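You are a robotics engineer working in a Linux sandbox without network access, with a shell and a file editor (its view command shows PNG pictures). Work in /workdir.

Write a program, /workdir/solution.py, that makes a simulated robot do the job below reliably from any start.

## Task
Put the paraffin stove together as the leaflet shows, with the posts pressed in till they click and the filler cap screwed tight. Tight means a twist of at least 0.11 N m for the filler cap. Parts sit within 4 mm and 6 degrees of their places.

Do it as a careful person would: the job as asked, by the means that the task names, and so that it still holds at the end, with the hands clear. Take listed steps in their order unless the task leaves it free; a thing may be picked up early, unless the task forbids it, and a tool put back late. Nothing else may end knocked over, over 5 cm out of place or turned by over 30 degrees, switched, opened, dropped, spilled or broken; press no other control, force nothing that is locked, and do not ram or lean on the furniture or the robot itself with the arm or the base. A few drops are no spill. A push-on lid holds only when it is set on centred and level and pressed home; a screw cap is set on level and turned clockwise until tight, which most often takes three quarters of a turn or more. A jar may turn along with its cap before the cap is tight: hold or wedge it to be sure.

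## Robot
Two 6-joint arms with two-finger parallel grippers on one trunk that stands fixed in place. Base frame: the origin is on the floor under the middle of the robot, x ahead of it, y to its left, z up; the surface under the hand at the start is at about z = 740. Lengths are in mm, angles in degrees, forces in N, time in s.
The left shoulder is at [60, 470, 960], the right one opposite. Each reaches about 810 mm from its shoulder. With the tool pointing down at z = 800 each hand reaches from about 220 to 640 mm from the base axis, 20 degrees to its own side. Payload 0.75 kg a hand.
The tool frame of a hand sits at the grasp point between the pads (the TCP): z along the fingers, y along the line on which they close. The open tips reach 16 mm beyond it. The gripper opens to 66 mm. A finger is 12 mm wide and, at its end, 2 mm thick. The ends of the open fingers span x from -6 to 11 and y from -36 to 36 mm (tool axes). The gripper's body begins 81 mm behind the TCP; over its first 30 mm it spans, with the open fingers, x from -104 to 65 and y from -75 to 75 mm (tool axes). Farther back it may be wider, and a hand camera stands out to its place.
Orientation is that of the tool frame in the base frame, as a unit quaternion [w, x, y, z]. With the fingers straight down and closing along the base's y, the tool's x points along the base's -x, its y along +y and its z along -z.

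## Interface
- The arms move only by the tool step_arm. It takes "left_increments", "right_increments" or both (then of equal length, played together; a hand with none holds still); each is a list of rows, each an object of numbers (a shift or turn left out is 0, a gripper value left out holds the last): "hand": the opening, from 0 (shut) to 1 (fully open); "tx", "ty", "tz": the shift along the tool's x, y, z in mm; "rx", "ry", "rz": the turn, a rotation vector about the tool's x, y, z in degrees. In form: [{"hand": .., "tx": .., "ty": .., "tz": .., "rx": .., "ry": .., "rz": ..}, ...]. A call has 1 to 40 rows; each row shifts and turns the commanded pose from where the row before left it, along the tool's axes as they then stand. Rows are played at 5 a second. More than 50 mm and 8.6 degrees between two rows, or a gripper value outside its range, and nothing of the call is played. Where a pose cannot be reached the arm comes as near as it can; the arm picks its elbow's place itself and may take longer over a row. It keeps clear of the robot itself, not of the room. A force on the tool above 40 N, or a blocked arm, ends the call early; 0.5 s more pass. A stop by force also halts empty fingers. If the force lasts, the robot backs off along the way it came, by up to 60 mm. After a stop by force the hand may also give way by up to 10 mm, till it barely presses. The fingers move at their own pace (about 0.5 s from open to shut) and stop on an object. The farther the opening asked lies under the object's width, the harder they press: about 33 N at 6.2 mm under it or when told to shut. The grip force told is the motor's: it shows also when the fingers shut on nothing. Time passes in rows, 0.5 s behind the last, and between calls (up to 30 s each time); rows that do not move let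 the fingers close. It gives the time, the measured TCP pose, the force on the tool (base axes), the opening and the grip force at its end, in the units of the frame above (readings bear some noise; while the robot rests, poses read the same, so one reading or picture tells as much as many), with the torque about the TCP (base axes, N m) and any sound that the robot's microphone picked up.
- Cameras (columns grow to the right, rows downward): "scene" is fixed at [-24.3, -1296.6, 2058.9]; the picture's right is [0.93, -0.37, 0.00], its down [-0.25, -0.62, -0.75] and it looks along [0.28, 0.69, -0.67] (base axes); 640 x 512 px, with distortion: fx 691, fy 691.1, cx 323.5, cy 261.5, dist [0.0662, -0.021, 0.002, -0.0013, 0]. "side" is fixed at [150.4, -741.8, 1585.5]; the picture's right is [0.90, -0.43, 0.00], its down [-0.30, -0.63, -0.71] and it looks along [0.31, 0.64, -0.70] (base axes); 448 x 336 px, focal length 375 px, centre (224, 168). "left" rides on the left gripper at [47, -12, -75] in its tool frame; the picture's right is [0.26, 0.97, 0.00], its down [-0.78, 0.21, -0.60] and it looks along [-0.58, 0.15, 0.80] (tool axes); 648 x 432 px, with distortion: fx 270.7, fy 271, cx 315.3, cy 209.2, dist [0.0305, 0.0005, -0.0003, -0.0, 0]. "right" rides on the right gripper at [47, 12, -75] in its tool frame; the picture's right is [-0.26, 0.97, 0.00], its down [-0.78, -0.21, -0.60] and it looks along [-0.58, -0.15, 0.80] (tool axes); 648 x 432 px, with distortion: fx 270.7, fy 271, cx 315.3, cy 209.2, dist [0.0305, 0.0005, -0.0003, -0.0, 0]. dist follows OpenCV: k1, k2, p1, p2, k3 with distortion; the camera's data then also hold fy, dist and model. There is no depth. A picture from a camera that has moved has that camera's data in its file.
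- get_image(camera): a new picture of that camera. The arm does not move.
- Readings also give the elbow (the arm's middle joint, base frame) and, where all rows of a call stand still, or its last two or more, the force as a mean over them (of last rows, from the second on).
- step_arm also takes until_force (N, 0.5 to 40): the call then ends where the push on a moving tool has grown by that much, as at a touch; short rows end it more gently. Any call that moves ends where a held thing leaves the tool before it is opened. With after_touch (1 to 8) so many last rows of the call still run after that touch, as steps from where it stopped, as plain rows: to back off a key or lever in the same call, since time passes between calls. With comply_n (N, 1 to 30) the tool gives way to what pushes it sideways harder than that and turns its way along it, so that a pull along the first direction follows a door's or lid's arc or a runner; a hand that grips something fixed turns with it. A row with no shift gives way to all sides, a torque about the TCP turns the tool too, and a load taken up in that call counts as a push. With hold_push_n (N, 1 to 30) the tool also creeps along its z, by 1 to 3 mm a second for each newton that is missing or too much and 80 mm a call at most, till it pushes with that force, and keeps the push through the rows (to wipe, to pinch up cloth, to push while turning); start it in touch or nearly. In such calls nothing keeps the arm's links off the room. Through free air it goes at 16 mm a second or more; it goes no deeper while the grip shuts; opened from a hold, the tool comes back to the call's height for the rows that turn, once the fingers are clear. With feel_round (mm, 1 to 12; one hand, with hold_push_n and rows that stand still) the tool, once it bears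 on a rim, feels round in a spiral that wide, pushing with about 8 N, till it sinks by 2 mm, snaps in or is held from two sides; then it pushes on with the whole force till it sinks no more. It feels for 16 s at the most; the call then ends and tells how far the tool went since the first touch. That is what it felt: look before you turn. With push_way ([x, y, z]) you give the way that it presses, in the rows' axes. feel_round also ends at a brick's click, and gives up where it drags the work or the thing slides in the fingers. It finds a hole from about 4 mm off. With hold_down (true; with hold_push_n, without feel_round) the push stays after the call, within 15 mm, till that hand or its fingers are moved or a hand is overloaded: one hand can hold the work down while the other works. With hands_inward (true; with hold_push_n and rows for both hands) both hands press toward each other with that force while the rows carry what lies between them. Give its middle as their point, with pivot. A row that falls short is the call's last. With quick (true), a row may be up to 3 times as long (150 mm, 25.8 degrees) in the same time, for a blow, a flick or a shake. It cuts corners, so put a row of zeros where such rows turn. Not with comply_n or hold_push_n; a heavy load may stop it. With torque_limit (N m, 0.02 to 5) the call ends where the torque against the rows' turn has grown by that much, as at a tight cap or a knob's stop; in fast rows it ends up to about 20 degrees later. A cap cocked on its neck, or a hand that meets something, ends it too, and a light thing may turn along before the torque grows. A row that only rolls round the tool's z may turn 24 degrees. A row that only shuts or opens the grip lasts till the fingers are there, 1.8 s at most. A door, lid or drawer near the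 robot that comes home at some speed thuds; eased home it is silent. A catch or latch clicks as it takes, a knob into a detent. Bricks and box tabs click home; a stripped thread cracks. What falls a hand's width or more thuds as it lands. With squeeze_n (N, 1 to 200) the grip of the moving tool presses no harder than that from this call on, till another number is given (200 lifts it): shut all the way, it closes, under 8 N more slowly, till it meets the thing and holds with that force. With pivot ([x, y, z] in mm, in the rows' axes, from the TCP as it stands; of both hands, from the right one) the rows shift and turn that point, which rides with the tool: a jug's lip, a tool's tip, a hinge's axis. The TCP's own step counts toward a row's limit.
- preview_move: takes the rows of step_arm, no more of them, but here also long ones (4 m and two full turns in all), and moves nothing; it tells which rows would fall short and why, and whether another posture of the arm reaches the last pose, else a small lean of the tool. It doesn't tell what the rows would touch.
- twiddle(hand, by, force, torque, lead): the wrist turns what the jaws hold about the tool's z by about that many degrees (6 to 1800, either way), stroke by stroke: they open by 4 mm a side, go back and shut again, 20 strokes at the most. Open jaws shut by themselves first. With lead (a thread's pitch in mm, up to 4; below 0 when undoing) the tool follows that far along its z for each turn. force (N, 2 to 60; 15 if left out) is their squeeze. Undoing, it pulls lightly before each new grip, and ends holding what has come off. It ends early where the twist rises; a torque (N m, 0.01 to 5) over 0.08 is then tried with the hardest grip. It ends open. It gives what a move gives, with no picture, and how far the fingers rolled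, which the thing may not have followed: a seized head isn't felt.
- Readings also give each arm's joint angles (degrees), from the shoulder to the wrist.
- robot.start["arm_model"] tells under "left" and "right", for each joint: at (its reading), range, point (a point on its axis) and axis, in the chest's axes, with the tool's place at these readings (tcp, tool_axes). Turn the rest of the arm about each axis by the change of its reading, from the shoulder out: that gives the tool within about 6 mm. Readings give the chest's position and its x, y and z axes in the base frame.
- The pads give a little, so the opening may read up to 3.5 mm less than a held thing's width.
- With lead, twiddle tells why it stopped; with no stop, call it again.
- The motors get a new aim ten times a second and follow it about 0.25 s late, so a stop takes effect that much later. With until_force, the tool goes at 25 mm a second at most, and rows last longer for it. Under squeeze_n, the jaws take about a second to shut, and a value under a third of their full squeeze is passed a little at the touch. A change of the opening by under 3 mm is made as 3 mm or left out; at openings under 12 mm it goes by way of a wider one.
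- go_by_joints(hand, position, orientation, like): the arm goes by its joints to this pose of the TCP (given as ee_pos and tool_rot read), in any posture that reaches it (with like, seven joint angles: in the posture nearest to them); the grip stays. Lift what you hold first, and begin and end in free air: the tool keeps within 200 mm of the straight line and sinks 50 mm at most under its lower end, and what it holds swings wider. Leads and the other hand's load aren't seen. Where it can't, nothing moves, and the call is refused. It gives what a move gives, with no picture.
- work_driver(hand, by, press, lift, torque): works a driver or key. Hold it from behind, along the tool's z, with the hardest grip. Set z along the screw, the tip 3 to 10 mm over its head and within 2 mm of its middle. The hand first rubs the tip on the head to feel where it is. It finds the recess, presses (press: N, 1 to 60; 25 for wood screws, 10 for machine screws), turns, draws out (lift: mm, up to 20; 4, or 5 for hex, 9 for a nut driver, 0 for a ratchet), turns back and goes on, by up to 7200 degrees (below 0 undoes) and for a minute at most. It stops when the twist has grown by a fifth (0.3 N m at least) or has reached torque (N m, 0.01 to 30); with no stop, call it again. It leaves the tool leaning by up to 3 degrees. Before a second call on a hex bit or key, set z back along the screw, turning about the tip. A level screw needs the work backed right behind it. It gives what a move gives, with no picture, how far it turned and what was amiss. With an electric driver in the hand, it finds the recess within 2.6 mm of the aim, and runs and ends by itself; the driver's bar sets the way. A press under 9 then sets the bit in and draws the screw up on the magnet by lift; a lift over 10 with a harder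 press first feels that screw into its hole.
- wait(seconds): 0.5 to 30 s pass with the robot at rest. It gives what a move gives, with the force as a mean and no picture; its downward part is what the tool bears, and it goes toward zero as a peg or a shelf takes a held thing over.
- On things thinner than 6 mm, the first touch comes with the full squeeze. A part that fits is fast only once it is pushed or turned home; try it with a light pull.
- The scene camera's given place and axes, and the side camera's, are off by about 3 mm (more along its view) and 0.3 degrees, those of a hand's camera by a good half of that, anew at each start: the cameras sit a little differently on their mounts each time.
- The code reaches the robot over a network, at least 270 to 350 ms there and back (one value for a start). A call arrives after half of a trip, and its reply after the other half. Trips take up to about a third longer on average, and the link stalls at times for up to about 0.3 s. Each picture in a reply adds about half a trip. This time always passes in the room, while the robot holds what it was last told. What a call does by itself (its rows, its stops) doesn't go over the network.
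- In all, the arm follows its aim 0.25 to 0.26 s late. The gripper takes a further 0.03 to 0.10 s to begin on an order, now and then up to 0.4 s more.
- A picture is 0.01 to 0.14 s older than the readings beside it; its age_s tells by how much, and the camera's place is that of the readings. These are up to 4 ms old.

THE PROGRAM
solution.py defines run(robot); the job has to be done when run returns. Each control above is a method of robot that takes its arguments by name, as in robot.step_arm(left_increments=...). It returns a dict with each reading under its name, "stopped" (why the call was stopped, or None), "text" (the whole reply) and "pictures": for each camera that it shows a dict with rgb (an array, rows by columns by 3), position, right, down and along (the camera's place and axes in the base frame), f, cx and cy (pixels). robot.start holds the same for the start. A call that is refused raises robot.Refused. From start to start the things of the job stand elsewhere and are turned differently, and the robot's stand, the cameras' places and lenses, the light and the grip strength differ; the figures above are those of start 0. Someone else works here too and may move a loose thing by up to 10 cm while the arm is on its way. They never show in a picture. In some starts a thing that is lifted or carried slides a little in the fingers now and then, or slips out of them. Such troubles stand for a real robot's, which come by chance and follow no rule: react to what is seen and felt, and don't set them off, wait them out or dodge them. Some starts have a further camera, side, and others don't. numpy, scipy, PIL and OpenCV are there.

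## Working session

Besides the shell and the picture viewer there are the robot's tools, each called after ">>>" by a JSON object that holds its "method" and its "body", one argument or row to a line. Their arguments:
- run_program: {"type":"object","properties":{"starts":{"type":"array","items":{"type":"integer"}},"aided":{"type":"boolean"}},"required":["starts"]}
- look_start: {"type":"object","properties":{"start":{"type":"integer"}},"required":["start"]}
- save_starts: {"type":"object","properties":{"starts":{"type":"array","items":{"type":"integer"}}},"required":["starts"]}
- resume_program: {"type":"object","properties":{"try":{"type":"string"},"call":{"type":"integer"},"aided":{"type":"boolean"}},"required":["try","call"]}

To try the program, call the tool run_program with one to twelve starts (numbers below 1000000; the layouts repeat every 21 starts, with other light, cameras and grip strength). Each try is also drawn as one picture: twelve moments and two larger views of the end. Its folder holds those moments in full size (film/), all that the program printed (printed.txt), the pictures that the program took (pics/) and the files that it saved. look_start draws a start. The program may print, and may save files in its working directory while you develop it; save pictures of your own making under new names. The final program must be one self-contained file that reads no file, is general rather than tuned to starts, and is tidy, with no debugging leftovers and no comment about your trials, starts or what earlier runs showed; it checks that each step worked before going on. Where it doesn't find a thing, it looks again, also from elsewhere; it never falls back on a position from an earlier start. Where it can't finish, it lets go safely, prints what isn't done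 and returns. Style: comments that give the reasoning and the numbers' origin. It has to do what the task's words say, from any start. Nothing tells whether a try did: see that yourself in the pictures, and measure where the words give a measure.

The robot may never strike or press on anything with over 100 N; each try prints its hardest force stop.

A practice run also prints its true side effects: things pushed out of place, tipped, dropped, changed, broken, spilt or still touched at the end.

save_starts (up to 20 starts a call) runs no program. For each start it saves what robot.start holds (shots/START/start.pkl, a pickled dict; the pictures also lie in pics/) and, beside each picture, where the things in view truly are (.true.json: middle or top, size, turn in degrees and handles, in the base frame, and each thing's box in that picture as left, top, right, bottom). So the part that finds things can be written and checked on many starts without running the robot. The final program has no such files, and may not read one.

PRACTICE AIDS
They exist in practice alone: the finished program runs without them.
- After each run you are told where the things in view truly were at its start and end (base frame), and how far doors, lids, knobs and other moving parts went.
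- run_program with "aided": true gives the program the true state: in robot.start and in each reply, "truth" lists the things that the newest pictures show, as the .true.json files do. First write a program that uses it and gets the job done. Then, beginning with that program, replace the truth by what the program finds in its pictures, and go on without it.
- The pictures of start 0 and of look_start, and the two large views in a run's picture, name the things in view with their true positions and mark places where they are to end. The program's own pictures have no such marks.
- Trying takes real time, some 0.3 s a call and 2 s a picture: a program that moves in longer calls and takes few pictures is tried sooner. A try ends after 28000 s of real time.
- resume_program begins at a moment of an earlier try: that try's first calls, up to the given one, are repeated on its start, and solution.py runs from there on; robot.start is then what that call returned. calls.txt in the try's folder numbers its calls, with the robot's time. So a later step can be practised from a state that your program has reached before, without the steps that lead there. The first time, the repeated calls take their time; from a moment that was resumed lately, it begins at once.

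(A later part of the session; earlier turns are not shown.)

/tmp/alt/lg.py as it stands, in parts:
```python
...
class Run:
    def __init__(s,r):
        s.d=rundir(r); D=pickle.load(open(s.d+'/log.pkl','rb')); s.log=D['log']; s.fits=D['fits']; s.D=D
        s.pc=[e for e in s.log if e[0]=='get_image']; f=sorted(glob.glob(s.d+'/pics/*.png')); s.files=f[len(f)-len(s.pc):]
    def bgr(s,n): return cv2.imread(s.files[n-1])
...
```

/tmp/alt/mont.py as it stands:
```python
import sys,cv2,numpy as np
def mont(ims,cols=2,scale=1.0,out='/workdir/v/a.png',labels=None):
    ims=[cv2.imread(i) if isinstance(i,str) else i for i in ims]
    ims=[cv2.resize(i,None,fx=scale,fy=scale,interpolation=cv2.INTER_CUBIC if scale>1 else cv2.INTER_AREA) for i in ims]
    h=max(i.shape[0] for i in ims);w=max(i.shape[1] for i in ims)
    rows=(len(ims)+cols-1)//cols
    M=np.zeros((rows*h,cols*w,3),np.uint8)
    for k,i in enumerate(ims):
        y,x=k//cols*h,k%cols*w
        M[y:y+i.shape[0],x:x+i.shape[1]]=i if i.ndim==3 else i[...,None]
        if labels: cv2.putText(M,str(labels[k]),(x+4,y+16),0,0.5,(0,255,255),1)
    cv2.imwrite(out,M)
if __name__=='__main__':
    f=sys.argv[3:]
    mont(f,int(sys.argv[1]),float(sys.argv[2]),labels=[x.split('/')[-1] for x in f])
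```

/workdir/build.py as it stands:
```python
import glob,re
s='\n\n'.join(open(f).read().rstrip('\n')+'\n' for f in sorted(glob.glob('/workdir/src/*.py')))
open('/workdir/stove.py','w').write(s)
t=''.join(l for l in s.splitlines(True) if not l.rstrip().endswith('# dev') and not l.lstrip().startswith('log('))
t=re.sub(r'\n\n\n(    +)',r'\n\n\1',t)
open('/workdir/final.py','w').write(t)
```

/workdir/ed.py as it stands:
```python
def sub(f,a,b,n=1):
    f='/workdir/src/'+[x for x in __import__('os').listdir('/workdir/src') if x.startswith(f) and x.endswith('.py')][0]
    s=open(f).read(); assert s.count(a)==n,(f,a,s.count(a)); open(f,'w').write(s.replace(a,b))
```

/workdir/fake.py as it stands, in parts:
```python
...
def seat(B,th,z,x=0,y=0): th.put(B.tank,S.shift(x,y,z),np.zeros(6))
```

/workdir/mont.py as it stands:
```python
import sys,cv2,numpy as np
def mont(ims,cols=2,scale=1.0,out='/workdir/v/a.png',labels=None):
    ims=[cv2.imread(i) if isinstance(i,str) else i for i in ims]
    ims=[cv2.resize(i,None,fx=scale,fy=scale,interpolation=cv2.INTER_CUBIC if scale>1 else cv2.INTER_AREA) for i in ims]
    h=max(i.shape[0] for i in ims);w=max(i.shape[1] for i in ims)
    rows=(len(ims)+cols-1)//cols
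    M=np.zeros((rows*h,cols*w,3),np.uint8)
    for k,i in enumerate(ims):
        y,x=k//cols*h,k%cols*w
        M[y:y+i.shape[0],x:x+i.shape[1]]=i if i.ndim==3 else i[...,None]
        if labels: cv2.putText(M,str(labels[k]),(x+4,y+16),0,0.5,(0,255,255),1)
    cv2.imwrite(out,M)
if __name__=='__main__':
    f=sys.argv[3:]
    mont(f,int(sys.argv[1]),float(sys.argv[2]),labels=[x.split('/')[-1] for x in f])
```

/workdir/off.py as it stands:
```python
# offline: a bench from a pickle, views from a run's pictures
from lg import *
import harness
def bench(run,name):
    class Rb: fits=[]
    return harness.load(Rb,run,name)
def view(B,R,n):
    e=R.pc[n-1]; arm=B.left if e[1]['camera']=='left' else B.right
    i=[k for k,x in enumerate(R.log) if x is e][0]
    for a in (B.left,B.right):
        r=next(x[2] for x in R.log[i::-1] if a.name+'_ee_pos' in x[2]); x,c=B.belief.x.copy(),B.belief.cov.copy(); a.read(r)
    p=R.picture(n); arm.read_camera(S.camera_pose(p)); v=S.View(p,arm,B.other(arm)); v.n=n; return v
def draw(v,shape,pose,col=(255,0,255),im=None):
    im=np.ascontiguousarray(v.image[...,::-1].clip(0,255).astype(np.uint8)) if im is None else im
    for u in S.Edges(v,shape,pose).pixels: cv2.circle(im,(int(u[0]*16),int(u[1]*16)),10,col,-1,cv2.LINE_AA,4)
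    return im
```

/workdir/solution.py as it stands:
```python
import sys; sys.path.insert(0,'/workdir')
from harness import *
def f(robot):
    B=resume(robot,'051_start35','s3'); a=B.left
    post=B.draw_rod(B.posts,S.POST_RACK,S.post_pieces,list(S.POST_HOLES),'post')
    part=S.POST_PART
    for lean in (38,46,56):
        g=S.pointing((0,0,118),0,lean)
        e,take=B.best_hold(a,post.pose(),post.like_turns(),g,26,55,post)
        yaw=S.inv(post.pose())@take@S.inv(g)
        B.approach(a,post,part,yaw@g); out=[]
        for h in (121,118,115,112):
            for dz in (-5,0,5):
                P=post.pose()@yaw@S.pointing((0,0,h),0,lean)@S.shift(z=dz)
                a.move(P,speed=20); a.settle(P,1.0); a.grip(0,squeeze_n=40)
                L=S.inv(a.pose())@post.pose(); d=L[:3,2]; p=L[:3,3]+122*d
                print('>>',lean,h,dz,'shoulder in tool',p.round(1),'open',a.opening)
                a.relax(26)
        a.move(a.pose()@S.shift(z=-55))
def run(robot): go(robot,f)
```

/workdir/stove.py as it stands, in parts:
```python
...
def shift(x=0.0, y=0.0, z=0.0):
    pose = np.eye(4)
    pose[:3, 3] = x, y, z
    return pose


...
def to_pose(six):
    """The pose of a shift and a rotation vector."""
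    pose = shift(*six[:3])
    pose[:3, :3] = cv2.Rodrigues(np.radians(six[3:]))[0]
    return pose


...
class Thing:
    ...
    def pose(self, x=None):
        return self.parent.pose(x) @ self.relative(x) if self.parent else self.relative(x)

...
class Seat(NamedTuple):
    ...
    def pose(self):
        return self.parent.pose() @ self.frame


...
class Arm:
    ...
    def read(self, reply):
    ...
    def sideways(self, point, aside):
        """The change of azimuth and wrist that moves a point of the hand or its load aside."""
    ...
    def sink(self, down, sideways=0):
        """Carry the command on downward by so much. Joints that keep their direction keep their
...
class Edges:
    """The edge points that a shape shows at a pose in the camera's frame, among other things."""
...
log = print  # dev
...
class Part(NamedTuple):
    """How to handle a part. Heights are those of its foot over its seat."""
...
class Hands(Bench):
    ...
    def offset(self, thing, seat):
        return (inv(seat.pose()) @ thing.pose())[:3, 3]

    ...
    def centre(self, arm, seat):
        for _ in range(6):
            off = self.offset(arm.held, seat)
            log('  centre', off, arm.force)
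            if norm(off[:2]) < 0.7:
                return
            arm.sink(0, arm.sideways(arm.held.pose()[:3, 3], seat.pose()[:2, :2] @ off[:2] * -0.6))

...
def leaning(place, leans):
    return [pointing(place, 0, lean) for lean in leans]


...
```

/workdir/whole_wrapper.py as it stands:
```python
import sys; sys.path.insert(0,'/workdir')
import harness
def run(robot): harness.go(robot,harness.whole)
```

>>> {"method": "resume_program", "body": {
  "try": "051_start35",
  "call": 429,
  "aided": true
}}

```text
start 35: the program ran to its end; ended at 1176 s after 170 calls; force stops 0; side effects: none; picture: runs/052_start35/film.png
truly, at the start (base frame, mm): stove tank middle [519.0, 12.0, 790.0], turned -90.0 degrees; wick middle [559.0, 289.0, 803.0], turned -91.0 degrees; wick middle [559.0, 255.0, 803.0], turned -91.0 degrees; wick middle [559.0, 221.0, 803.0], turned -91.0 degrees; wick middle [558.0, 187.0, 803.0], turned -91.0 degrees; wick middle [595.0, 289.0, 803.0], turned -91.0 degrees; wick middle [595.0, 255.0, 803.0], turned -91.0 degrees; wick middle [595.0, 221.0, 803.0], turned -91.0 degrees; wick middle [594.0, 187.0, 803.0], turned -91.0 degrees; narrow sleeve middle [304.0, -45.0, 780.0], turned -100.0 degrees; wide sleeve middle [598.0, -364.0, 780.0], turned -78.0 degrees; heat jacket middle [557.0, -207.0, 780.0], turned -101.0 degrees; flame spreader middle [332.0, -137.0, 752.0], turned -86.0 degrees; drip plate middle [399.0, 349.0, 748.0], turned -88.0 degrees; pot support middle [357.0, -321.0, 756.0], turned -81.0 degrees; post middle [625.0, 455.0, 814.0], turned -107.0 degrees
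truly, at the end (base frame, mm): stove tank middle [521.0, 13.0, 790.0], turned -91.0 degrees; wick middle [556.0, 28.0, 803.0], turned -81.0 degrees; wick middle [536.0, 48.0, 803.0], turned -80.0 degrees; wick middle [507.0, 48.0, 803.0], turned -48.0 degrees; wick middle [486.0, -1.0, 803.0], turned -100.0 degrees; wick middle [485.0, 28.0, 803.0], turned -71.0 degrees; wick middle [506.0, -22.0, 803.0], turned -78.0 degrees; wick middle [535.0, -22.0, 803.0], turned -57.0 degrees; wick middle [556.0, -2.0, 803.0], turned -136.0 degrees; narrow sleeve middle [521.0, 14.0, 872.0], turned -21.0 degrees; wide sleeve middle [522.0, 14.0, 872.0], turned -7.0 degrees; heat jacket middle [521.0, 15.0, 872.0], turned -53.0 degrees; flame spreader middle [522.0, 14.0, 916.0], turned 34.0 degrees; drip plate middle [399.0, 349.0, 748.0], turned -88.0 degrees; pot support middle [357.0, -321.0, 756.0], turned -81.0 degrees; post middle [625.0, 455.0, 814.0], turned -107.0 degrees
>> 56 115 0 shoulder in tool [-4.8  0.5 -3.4] open 8.4
>> 56 115 5 shoulder in tool [-5.1  0.3 -9. ] open 5.8
>> 56 112 -5 shoulder in tool [-8.4  0.3  0.2] open 8.5
>> 56 112 0 shoulder in tool [-6.6 -0.8 -4.2] open 8.5
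>> 56 112 5 shoulder in tool [ -7.9   0.1 -10.5] open 5.9
```

```bash
cd /workdir && grep '>>\|!!\|Error' runs/052*/dev.txt | cut -c1-120
```

```text
>> 38 121 -5 shoulder in tool [ 0.3 -0.   3.9] open 8.5
>> 38 121 0 shoulder in tool [-1.6 -0.3 -1.6] open 8.5
>> 38 121 5 shoulder in tool [-0.9  0.5 -5.5] open 8.5
>> 38 118 -5 shoulder in tool [-2.6  0.   2.1] open 8.2
>> 38 118 0 shoulder in tool [-3.9 -1.1 -3.2] open 8.5
>> 38 118 5 shoulder in tool [-2.3 -0.5 -8. ] open 8.4
>> 38 115 -5 shoulder in tool [-4.3  0.4 -0.5] open 8.5
>> 38 115 0 shoulder in tool [-4.6 -0.4 -4.8] open 8.5
>> 38 115 5 shoulder in tool [ -4.1   0.7 -10.3] open 8.1
>> 38 112 -5 shoulder in tool [-5.9 -0.2 -2.1] open 8.2
>> 38 112 0 shoulder in tool [-6.6  0.  -7.6] open 8.5
>> 38 112 5 shoulder in tool [ -6.1   0.3 -11.7] open 8.2
>> 46 121 -5 shoulder in tool [0.4 0.3 4.6] open 8.2
>> 46 121 0 shoulder in tool [-1.   0.7 -0.3] open 8.5
>> 46 121 5 shoulder in tool [-1.4 -0.4 -5.2] open 8.2
>> 46 118 -5 shoulder in tool [-3.2 -0.4  2.3] open 8.2
>> 46 118 0 shoulder in tool [-3.5  0.2 -2.6] open 8.5
>> 46 118 5 shoulder in tool [-2.   0.8 -6.7] open 7.4
>> 46 115 -5 shoulder in tool [-4.6  0.1  1. ] open 8.5
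>> 46 115 0 shoulder in tool [-5.1 -0.2 -5.3] open 8.4
>> 46 115 5 shoulder in tool [ -5.2  -0.6 -10.3] open 6.9
>> 46 112 -5 shoulder in tool [-6.7  0.  -1.4] open 8.5
>> 46 112 0 shoulder in tool [-6.3  0.2 -6.8] open 8.5
>> 46 112 5 shoulder in tool [ -5.8   0.1 -10.3] open 6.2
>> 56 121 -5 shoulder in tool [-0.1  0.2  5.4] open 8.5
>> 56 121 0 shoulder in tool [0.1 0.5 0.1] open 8.4
>> 56 121 5 shoulder in tool [-1.4 -0.1 -5.1] open 6.3
>> 56 118 -5 shoulder in tool [-2.4 -0.1  2.5] open 8.5
>> 56 118 0 shoulder in tool [-2.6  0.4 -1.6] open 8.4
>> 56 118 5 shoulder in tool [-3.8  0.6 -7. ] open 6.2
>> 56 115 -5 shoulder in tool [-7.7  0.8  1.8] open 8.5
>> 56 115 0 shoulder in tool [-4.8  0.5 -3.4] open 8.4
>> 56 115 5 shoulder in tool [-5.1  0.3 -9. ] open 5.8
>> 56 112 -5 shoulder in tool [-8.4  0.3  0.2] open 8.5
>> 56 112 0 shoulder in tool [-6.6 -0.8 -4.2] open 8.5
>> 56 112 5 shoulder in tool [ -7.9   0.1 -10.5] open 5.9
```

```bash
cd /workdir && for nm in wick 'flame spreader' 'narrow sleeve' 'wide sleeve' 'heat jacket' 'filler cap' 'drip plate' 'pot support'; do echo "== $nm"; for f in runs/046*/printed.txt runs/051*/dev.txt; do grep -v '^miss\|evid\|making\|!!' $f | grep -A1 "^plan $nm" | awk '/^plan /{for(i=1;i<=NF;i++) if($i=="left"||$i=="right") l=$(i+2)} /^grasp/{for(i=1;i<=NF;i++) if($i=="opening") print int(l/6+0.5)*6,$(i+1)}'; done | sort -n -k1,1 -k2,2 | awk '{n[$1]++; if(n[$1]<=4) a[$1]=a[$1]" "$2; m[$1]=$2} END{for(k in a) print k,"n="n[k],"lowest",a[k],"max",m[k]}' | sort -n; done
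```

```text
== wick
30 n=151 lowest  6.5 6.5 6.5 6.5 max 7.2
36 n=24 lowest  6.5 6.5 6.6 6.6 max 6.9
42 n=1 lowest  6.3 max 6.3
== flame spreader
42 n=20 lowest  12.6 12.6 12.6 12.7 max 12.9
== narrow sleeve
24 n=3 lowest  56.7 56.8 57.0 max 57.0
30 n=13 lowest  56.2 56.3 56.3 56.3 max 57.2
36 n=5 lowest  56.1 56.6 56.8 56.8 max 56.8
42 n=2 lowest  56.2 56.9 max 56.9
== wide sleeve
36 n=20 lowest  1.1 1.3 1.4 1.4 max 2.1
== heat jacket
30 n=3 lowest  0.8 1.3 1.4 max 1.4
36 n=17 lowest  0.7 0.7 0.7 0.7 max 1.9
== filler cap
0 n=11 lowest  31.5 31.6 31.7 31.7 max 32.4
6 n=2 lowest  31.7 31.8 max 31.8
18 n=9 lowest  31.7 31.7 31.8 31.8 max 32.2
== drip plate
6 n=19 lowest  2.7 2.7 2.7 2.7 max 4.2
== pot support
42 n=1 lowest  57.5 max 57.5
48 n=21 lowest  57.5 57.5 57.5 57.5 max 57.8
```

```bash
cd /workdir && python3 - <<'E'
from off import *
R=Run('051_start25')
idx=[k+1 for k,e in enumerate(R.pc) if [i for i,x in enumerate(R.log) if x is e][0]>494]
print(idx)
fs=[f for f in R.fits if f['n'] in idx[:6] and f['name']=='post' and f['score']>0.2]
for f in fs[:40:3]: print(f['n'],round(f['score'],2),f['count'],(f['cam']@f['pose']@S.to_pose(f['change']))[:3,3].round())
ims=[]
for n in idx[:4]:
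    im=R.bgr(n)
    for f in [f for f in fs if f['n']==n][-1:]:
        v=R.view(n,f['free'])
        for u in S.Edges(v,f['shape'],f['pose']@S.to_pose(f['change']),f['others']).pixels: cv2.circle(im,(int(u[0]*16),int(u[1]*16)),8,(255,0,255),-1,cv2.LINE_AA,4)
    ims.append(im[:300])
cv2.imwrite('v/a.png',np.vstack([np.hstack(ims[:2]),np.hstack(ims[2:])]))
E
```

```text
[108, 109, 110, 111, 112, 113, 114, 115, 116, 117, 118, 119, 120, 121, 122, 123, 124, 125, 126, 127]
110 0.24 29 [581. 369. 754.]
108 0.24 22 [506. 235. 739.]
110 0.21 28 [576. 323. 739.]
110 0.29 56 [631. 498. 746.]
110 0.31 56 [630. 498. 747.]
108 0.36 52 [634. 497. 743.]
113 0.23 19 [522. 546. 741.]
111 0.38 55 [596. 670. 746.]
111 0.37 55 [596. 671. 746.]
113 0.33 51 [594. 670. 748.]
111 0.27 39 [607. 669. 747.]
111 0.29 42 [598. 669. 748.]
113 0.34 61 [606. 671. 746.]
111 0.2 31 [553. 317. 744.]
```

View /workdir/v/a.png

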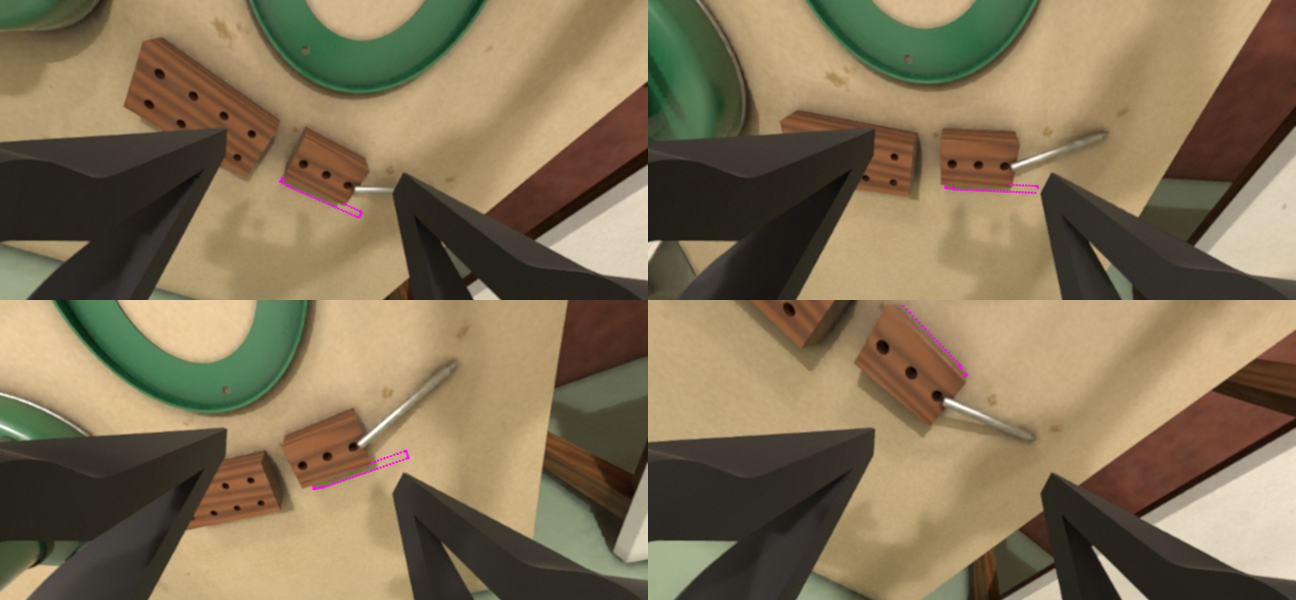

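```bash
cd /workdir && python3 - <<'E'
from ed import sub
sub('h','''def tip_grips(radius, height):''','''def rod_grips(height, leans):
    """The pads lie mostly ahead of the TCP; a rod that crosses behind it is squeezed out backward."""
    return [grip @ shift(z=-5) for grip in leaning((0, 0, height), leans)]


def tip_grips(radius, height):''')
sub('h',"Part(leaning((0, 0, 98), (32, 38, 44, 50, 56))","Part(rod_grips(96, (32, 38, 44, 50, 56))")
sub('h',"Part(leaning((0, 0, 118), (26, 32, 38, 44, 50))","Part(rod_grips(115, (26, 32, 38, 44, 50, 56))")
E
python3 build.py; for s in 26 30 36; do echo "## $s"; grep -v 'evidence\|^miss' runs/051_start$s/dev.txt | grep -A24 'saved s5' | grep 'lower\|centre\|check\|Trying\|held' | cut -c1-230 | head -14; done; grep -v 'evidence\|^miss' runs/051_start29/dev.txt | grep -A6 'saved s0' | cut -c1-250
```

```text
## 26
held pot support [ 0.81  0.15 -3.23  0.32 -0.85  0.35] [0.26, 0.1, 0.25, 0.07] [490.99  24.49   4.05]
  lower -0.7,-1.9,7.3y0.4 0.0,-0.9,5.6y0.4 0.5,-0.7,2.7y0.2 -0.5,0.7,-0.4y0.4 0.6,0.3,-5.0y0.5 1.3,1.2,-6.2y0.5 0.7,1.4,-8.9y0.1 0.8,1.5,-8.9/3y0.1 1.2,1.7,-9.1/6 z 1.9 tilt 0.2 [-2.  -3.6  3.7]
held pot support [-0.03  0.4  -1.52  0.44 -0.73  0.01] [0.29, 0.16, 0.2, 0.13] [491.13  24.49   3.88]
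  centre [ 2.26  3.54 -0.01] [-2.  -3.6  3.7]
  centre [1.8  2.74 0.48] [2.2 3.1 6.7]
  centre [1.2  2.27 0.45] [3.5 4.2 6.8]
  centre [-2.17  0.45 -0.94] [2.2 5.4 4.5]
  centre [-2.46  0.47 -0.45] [-0.9  1.3  1.6]
  centre [-1.6   0.35 -1.33] [-1.1  1.6  1.3]
check pot support [ -4.69  -0.31   0.1    0.06  -0.31 -84.41] [0.24, 0.25, 0.26, 0.08]
Trying again, as the pot support is not seated.
held pot support [-0.19 -0.03  0.47 -0.65 -6.52  0.32] [0.25, 0.13, 0.21, 0.09] [489.12  20.97   5.17]
  lower 0.0,-0.3,6.4y-0.3 0.1,-0.5,2.9y-0.3 0.3,0.3,1.8y-0.3 0.2,-0.6,-2.9y-0.4 0.3,-1.4,-6.6y-0.4 0.9,-1.7,-8.5y-0.2 0.0,-0.5,-9.4 z 1.6 tilt 0.6 [-1.5 -3.  -2.7]
held pot support [ 0.76 -0.01  1.57 -0.21 -7.73 -0.15] [0.23, 0.07, 0.17, 0.06] [489.28  20.81   5.14]
## 30
held pot support [ 1.87  0.8  -4.07  1.21 -0.03  0.25] [0.32, 0.07, 0.24, 0.11] [468.84  19.97   1.33]
  lower -0.1,-1.4,4.1y0.3 -1.2,0.4,1.4y0.5 -0.5,-1.3,0.4y0.5 -0.1,1.1,-2.2y0.4 -0.9,-0.0,-6.0y0.5 -0.0,0.6,-8.7y0.5 1.5,0.9,-9.7 z 1.3 tilt 0.4 [-1.3  0.3 -2.5]
held pot support [ 1.5   0.85 -3.79  1.07  0.04 -0.  ] [0.28, 0.16, 0.23, 0.03] [468.6   19.92   1.35]
  centre [1.92 1.3  0.61] [-1.3  0.3 -2.5]
  centre [2.34 1.45 0.66] [1.3 0.8 5.7]
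  centre [1.8  1.26 0.8 ] [3.9 3.4 5.8]
  centre [1.19 0.9  0.86] [3.  2.8 5.4]
  centre [-3.17 -0.55 -3.45] [ 3.3  2.4 -2.6]
  centre [-2.64 -0.83 -3.39] [-1.3  0.  -3.1]
check pot support [ -2.55  -1.24  -0.49   0.55  -0.37 -93.29] [0.27, 0.23, 0.24, 0.2]
## 36
held pot support [-1.28  2.1   2.83 -0.18 -0.4  -0.1 ] [0.34, 0.12, 0.15, 0.34] [510.5  23.1  -6.5]
  lower -1.6,-0.1,2.0y0.3 0.5,-1.3,1.1y-0.2 -0.3,-0.3,-0.5y0.3 0.1,-0.1,-1.3y0.4 -0.1,0.4,-4.0y0.3 0.2,1.3,-7.3y0.2 -0.1,1.4,-9.8 z 1.2 tilt 0.1 [ 0.  -0.1 -0.5]
held pot support [-1.5   2.27  2.31  0.15 -0.83  0.07] [0.37, 0.08, 0.14, 0.37] [510.52  23.16  -6.86]
  centre [-0.61  1.53  1.22] [ 0.  -0.1 -0.5]
  centre [-1.46  1.46  1.07] [-0.8  0.3  3. ]
  centre [-1.43  1.09  1.04] [-1.2  0.2  1.1]
  centre [-1.54  0.9   1.09] [1.  2.5 3.1]
  centre [-1.42  0.81  1.09] [0.  2.3 1.7]
  centre [-1.42  0.22  1.23] [0.1 2.5 1.8]
check pot support [  2.51  -2.33   0.39  -0.06  -0.66 -90.64] [0.35, 0.07, 0.22, 0.31]
Trying again, as the pot support is not seated.
held pot support [ 1.1   1.55 -0.45  0.09 -2.46  0.66] [0.33, 0.12, 0.15, 0.33] [510.36  22.73  -6.85]
  lower -0.9,-1.1,6.1y0.1 -0.6,-0.9,2.8y0.3 -0.6,-0.5,1.1y0.3 -0.6,-0.4,-3.5y0.4 1.5,-0.8,-3.6y0.0 1.4,1.4,-5.9y-0.0 -0.2,2.4,-7.0y0.2 -1.3,0.7,-10.2/4 z 0.8 tilt 0.9 [-0.4  0.6  1.6]
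held pot support [ 0.82  1.82 -0.33  0.24 -3.48  0.42] [0.37, 0.1, 0.17, 0.29] [510.62  22.82  -6.87]
== saved s0 at call 52 t=140.5
plan filler cap left 9.3 16.0 [-44.  40. 105.   3.  20.  -8.] [-52.  56.  56.  10.  56. -42.]
grasp [ 0.34  0.12 -1.12] opening 31.8 [0.63, 0.63]
held filler cap [ 0.95 -0.01 -1.97 -0.63 -0.9   0.17] [0.29, 0.29, 0.63, 0.63] [528.13  37.02   4.03]
  lower -0.9,-0.2,14.6 -0.6,-0.2,10.6 0.6,0.6,7.6 0.2,1.5,3.6 -0.0,-0.8,2.3 0.2,-0.4,1.8 0.8,0.1,1.5 0.4,-0.1,1.3 0.0,-0.3,0.5/2 0.4,-0.5,-0.3/5 z 5.7 tilt 0.4 [-0.8  1.2  5.6]
Trying again, as the filler cap did not go in.
held filler cap [ 0.31 -0.09 -1.72 -1.14  1.74  0.29] [0.3, 0.3, 0.6, 0.61] [528.11  37.06   4.05]
```

```bash
cd /workdir && cat > t77.py <<'E'
from lg import *
import sys,re
name=sys.argv[1]
for d in sys.argv[2:]:
    R=Run(d); out=[]; tank=None; last=None
    for i,(n,kw,r) in enumerate(R.log):
        T={t['name']:t for t in r.get('truth') or []}
        tank=T.get('stove tank',tank)
        if name in T and tank and n=='get_image':
            o=np.subtract(T[name]['centre'],tank['centre'])
            if np.hypot(*o[:2])<30:
                s=f"{i}:({o[0]:.0f},{o[1]:.0f},{o[2]+790:.0f})"
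                if s.split(':')[1]!=last: out.append(s)
                last=s.split(':')[1]
    f=glob.glob(R.d+'/dev.txt') or glob.glob(R.d+'/printed.txt'); txt=open(f[0]).read()
    print(d,' '.join(out),'| check',[m.split()[:2] for m in re.findall('check '+name+r' \[(.*?)\]',txt)])
E
python3 t77.py 'pot support' 051_start{26,27,28,29,30,31,33,34,36} 046_start{13,15,16,18,20,21,22,23,24}
```

```text
051_start26 553:(0,2,968) 565:(1,5,937) 575:(-5,-1,937) 584:(-6,-2,972) 586:(0,0,969) 596:(0,-1,937) 597:(0,0,937) | check [['-4.69', '-0.31'], ['-0.7', '-0.21']]
051_start27 562:(1,-1,968) 573:(-2,1,938) 580:(1,1,937) | check [['0.12', '1.24']]
051_start28 545:(2,2,966) 560:(-7,-1,937) 584:(-8,0,973) 586:(2,1,968) 593:(-1,2,937) 594:(-1,1,937) | check [['-0.54', '1.67']]
051_start29 576:(1,-1,962) 584:(0,-2,937) | check [['0.46', '-1.4']]
051_start30 538:(-1,0,967) 548:(2,2,937) 558:(-3,-1,937) | check [['-2.55', '-1.24']]
051_start31 579:(-1,-1,966) 593:(-3,0,937) 598:(-1,0,937) | check [['-0.73', '-0.21']]
051_start33 535:(3,0,966) 546:(-2,2,937) 556:(0,0,937) | check [['-0.49', '0.68']]
051_start34 533:(2,1,959) 542:(1,-2,938) 550:(1,-1,937) | check [['-0.56', '-0.83']]
051_start36 542:(2,-1,965) 552:(0,1,937) 562:(2,-2,937) 570:(0,-4,973) 572:(-2,0,966) 583:(0,0,937) 590:(1,0,937) | check [['2.51', '-2.33'], ['0.35', '-0.25']]
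046_start13 563:(0,2,965) 574:(-1,2,937) | check [['-1.01', '2.82']]
046_start15 546:(1,2,967) 560:(0,2,937) | check [['0.6', '1.92']]
046_start16 589:(0,1,967) 601:(2,3,937) | check [['1.19', '2.37']]
046_start18 556:(0,-1,967) 570:(1,0,937) 574:(0,0,937) | check [['0.74', '0.85']]
046_start20 545:(1,0,964) 558:(2,0,937) 562:(2,-1,937) | check [['1.79', '-0.45']]
046_start21 572:(-1,1,966) 587:(3,3,937) 598:(2,0,976) 600:(1,2,971) 614:(2,2,937) | check [['1.37', '2.78'], ['1.15', '2.11']]
046_start22 573:(1,-2,966) 586:(1,1,937) | check [['-0.55', '1.75']]
046_start23 535:(1,1,966) 545:(3,2,937) | check [['1.56', '2.71']]
046_start24 610:(2,1,966) 611:(2,1,967) 623:(1,2,937) | check [['0.26', '2.03']]
```

```bash
cd /workdir && python3 - <<'E'
from ed import sub
sub('g','''    def centre(self, arm, seat):
        for _ in range(6):
            off = self.offset(arm.held, seat)
            log('  centre', off, arm.force)
            if norm(off[:2]) < 0.7:
                return
            arm.sink(0, arm.sideways(arm.held.pose()[:3, 3], seat.pose()[:2, :2] @ off[:2] * -0.6))

''','')
sub('g','''        if part.loose:
            self.centre(arm, seat)
''','')
sub('g',"if part.tips and 2.5 < z < part.entry - 2.5:","if part.tips and not part.loose and 2.5 < z < part.entry - 2.5:")
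sub('h',"hover=40, entry=11, play=1.5, watch=280, stop=0.5, tips=True, loose=True)","hover=40, entry=11, play=1.0, watch=280, stop=4, tips=True, loose=True)")
E
python3 build.py; (python3 dry.py 0 > /tmp/d0.txt 2>&1 & python3 dry.py 1 > /tmp/d1.txt 2>&1; wait); cat /tmp/d0.txt /tmp/d1.txt | sed 's/np.float64//g' | cut -c1-170; cp whole_wrapper.py solution.py; rm -rf src_053; cp -r src src_053
```

```text
0  ok {'heat jack': ((1.4), 'r')}
2  ok {'wide slee': ((2.8), 'r'), 'heat jack': ((1.1), 'r'), 'post': ((-0.2), 'l')}
4  ok {'heat jack': ((2.3), 'r'), 'post': ((2.1), 'l')}
6  ok {'heat jack': ((2.3), 'r')}
8  ok {'wide slee': ((1.7), 'r'), 'heat jack': ((-0.1), 'r'), 'post': ((1.6), 'l')}
       right wide sleeve jump 8 lo [ -5.  40.  12.   0.  58. -97.] hi [44. 64. 68. 43. 83. -0.]
       right wide sleeve jump 0 lo [44. 64. 12.  0. 67. -0.] hi [44. 64. 12.  0. 67. -0.]
       right wide sleeve jump 4 lo [44. 60. 12.  0. 51. -0.] hi [44. 64. 31.  0. 67. -0.]
10  ok {'wide slee': ((2.4), 'r'), 'heat jack': ((0.9), 'r'), 'post': ((2.6), 'l')}
12  ok {'heat jack': ((1.6), 'r')}
14  ok {'heat jack': ((1.6), 'r'), 'post': ((-4.5), 'l')}
16  ok {'wide slee': ((2.0), 'r'), 'heat jack': ((0.3), 'r'), 'post': ((1.4), 'l')}
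18  ok {'heat jack': ((2.3), 'r')}
20  ok {'heat jack': ((1.7), 'r')}
1  ok {'heat jack': ((2.6), 'r')}
3  ok {'wide slee': ((2.8), 'r'), 'heat jack': ((0.9), 'r'), 'post': ((1.1), 'l')}
5  ok {'heat jack': ((2.1), 'r')}
       left post jump 61 lo [ -27.   36.   25.  -57.    8. -111.] hi [-21.  67.  82.  70.  77.  76.]
7  ok {'wide slee': ((2.3), 'r'), 'heat jack': ((0.6), 'r'), 'post': ((2.2), 'l')}
9  ok {'heat jack': ((2.7), 'r')}
11  ok {'wide slee': ((2.2), 'r'), 'heat jack': ((0.4), 'r'), 'post': ((0.5), 'l')}
13  ok {'wide slee': ((2.6), 'r'), 'heat jack': ((0.9), 'r'), 'post': ((1.9), 'l')}
15  ok {'heat jack': ((1.5), 'r'), 'post': ((0.2), 'l')}
17  ok {'heat jack': ((2.4), 'r')}
19  ok {'heat jack': ((1.4), 'r'), 'post': ((2.8), 'l')}
```

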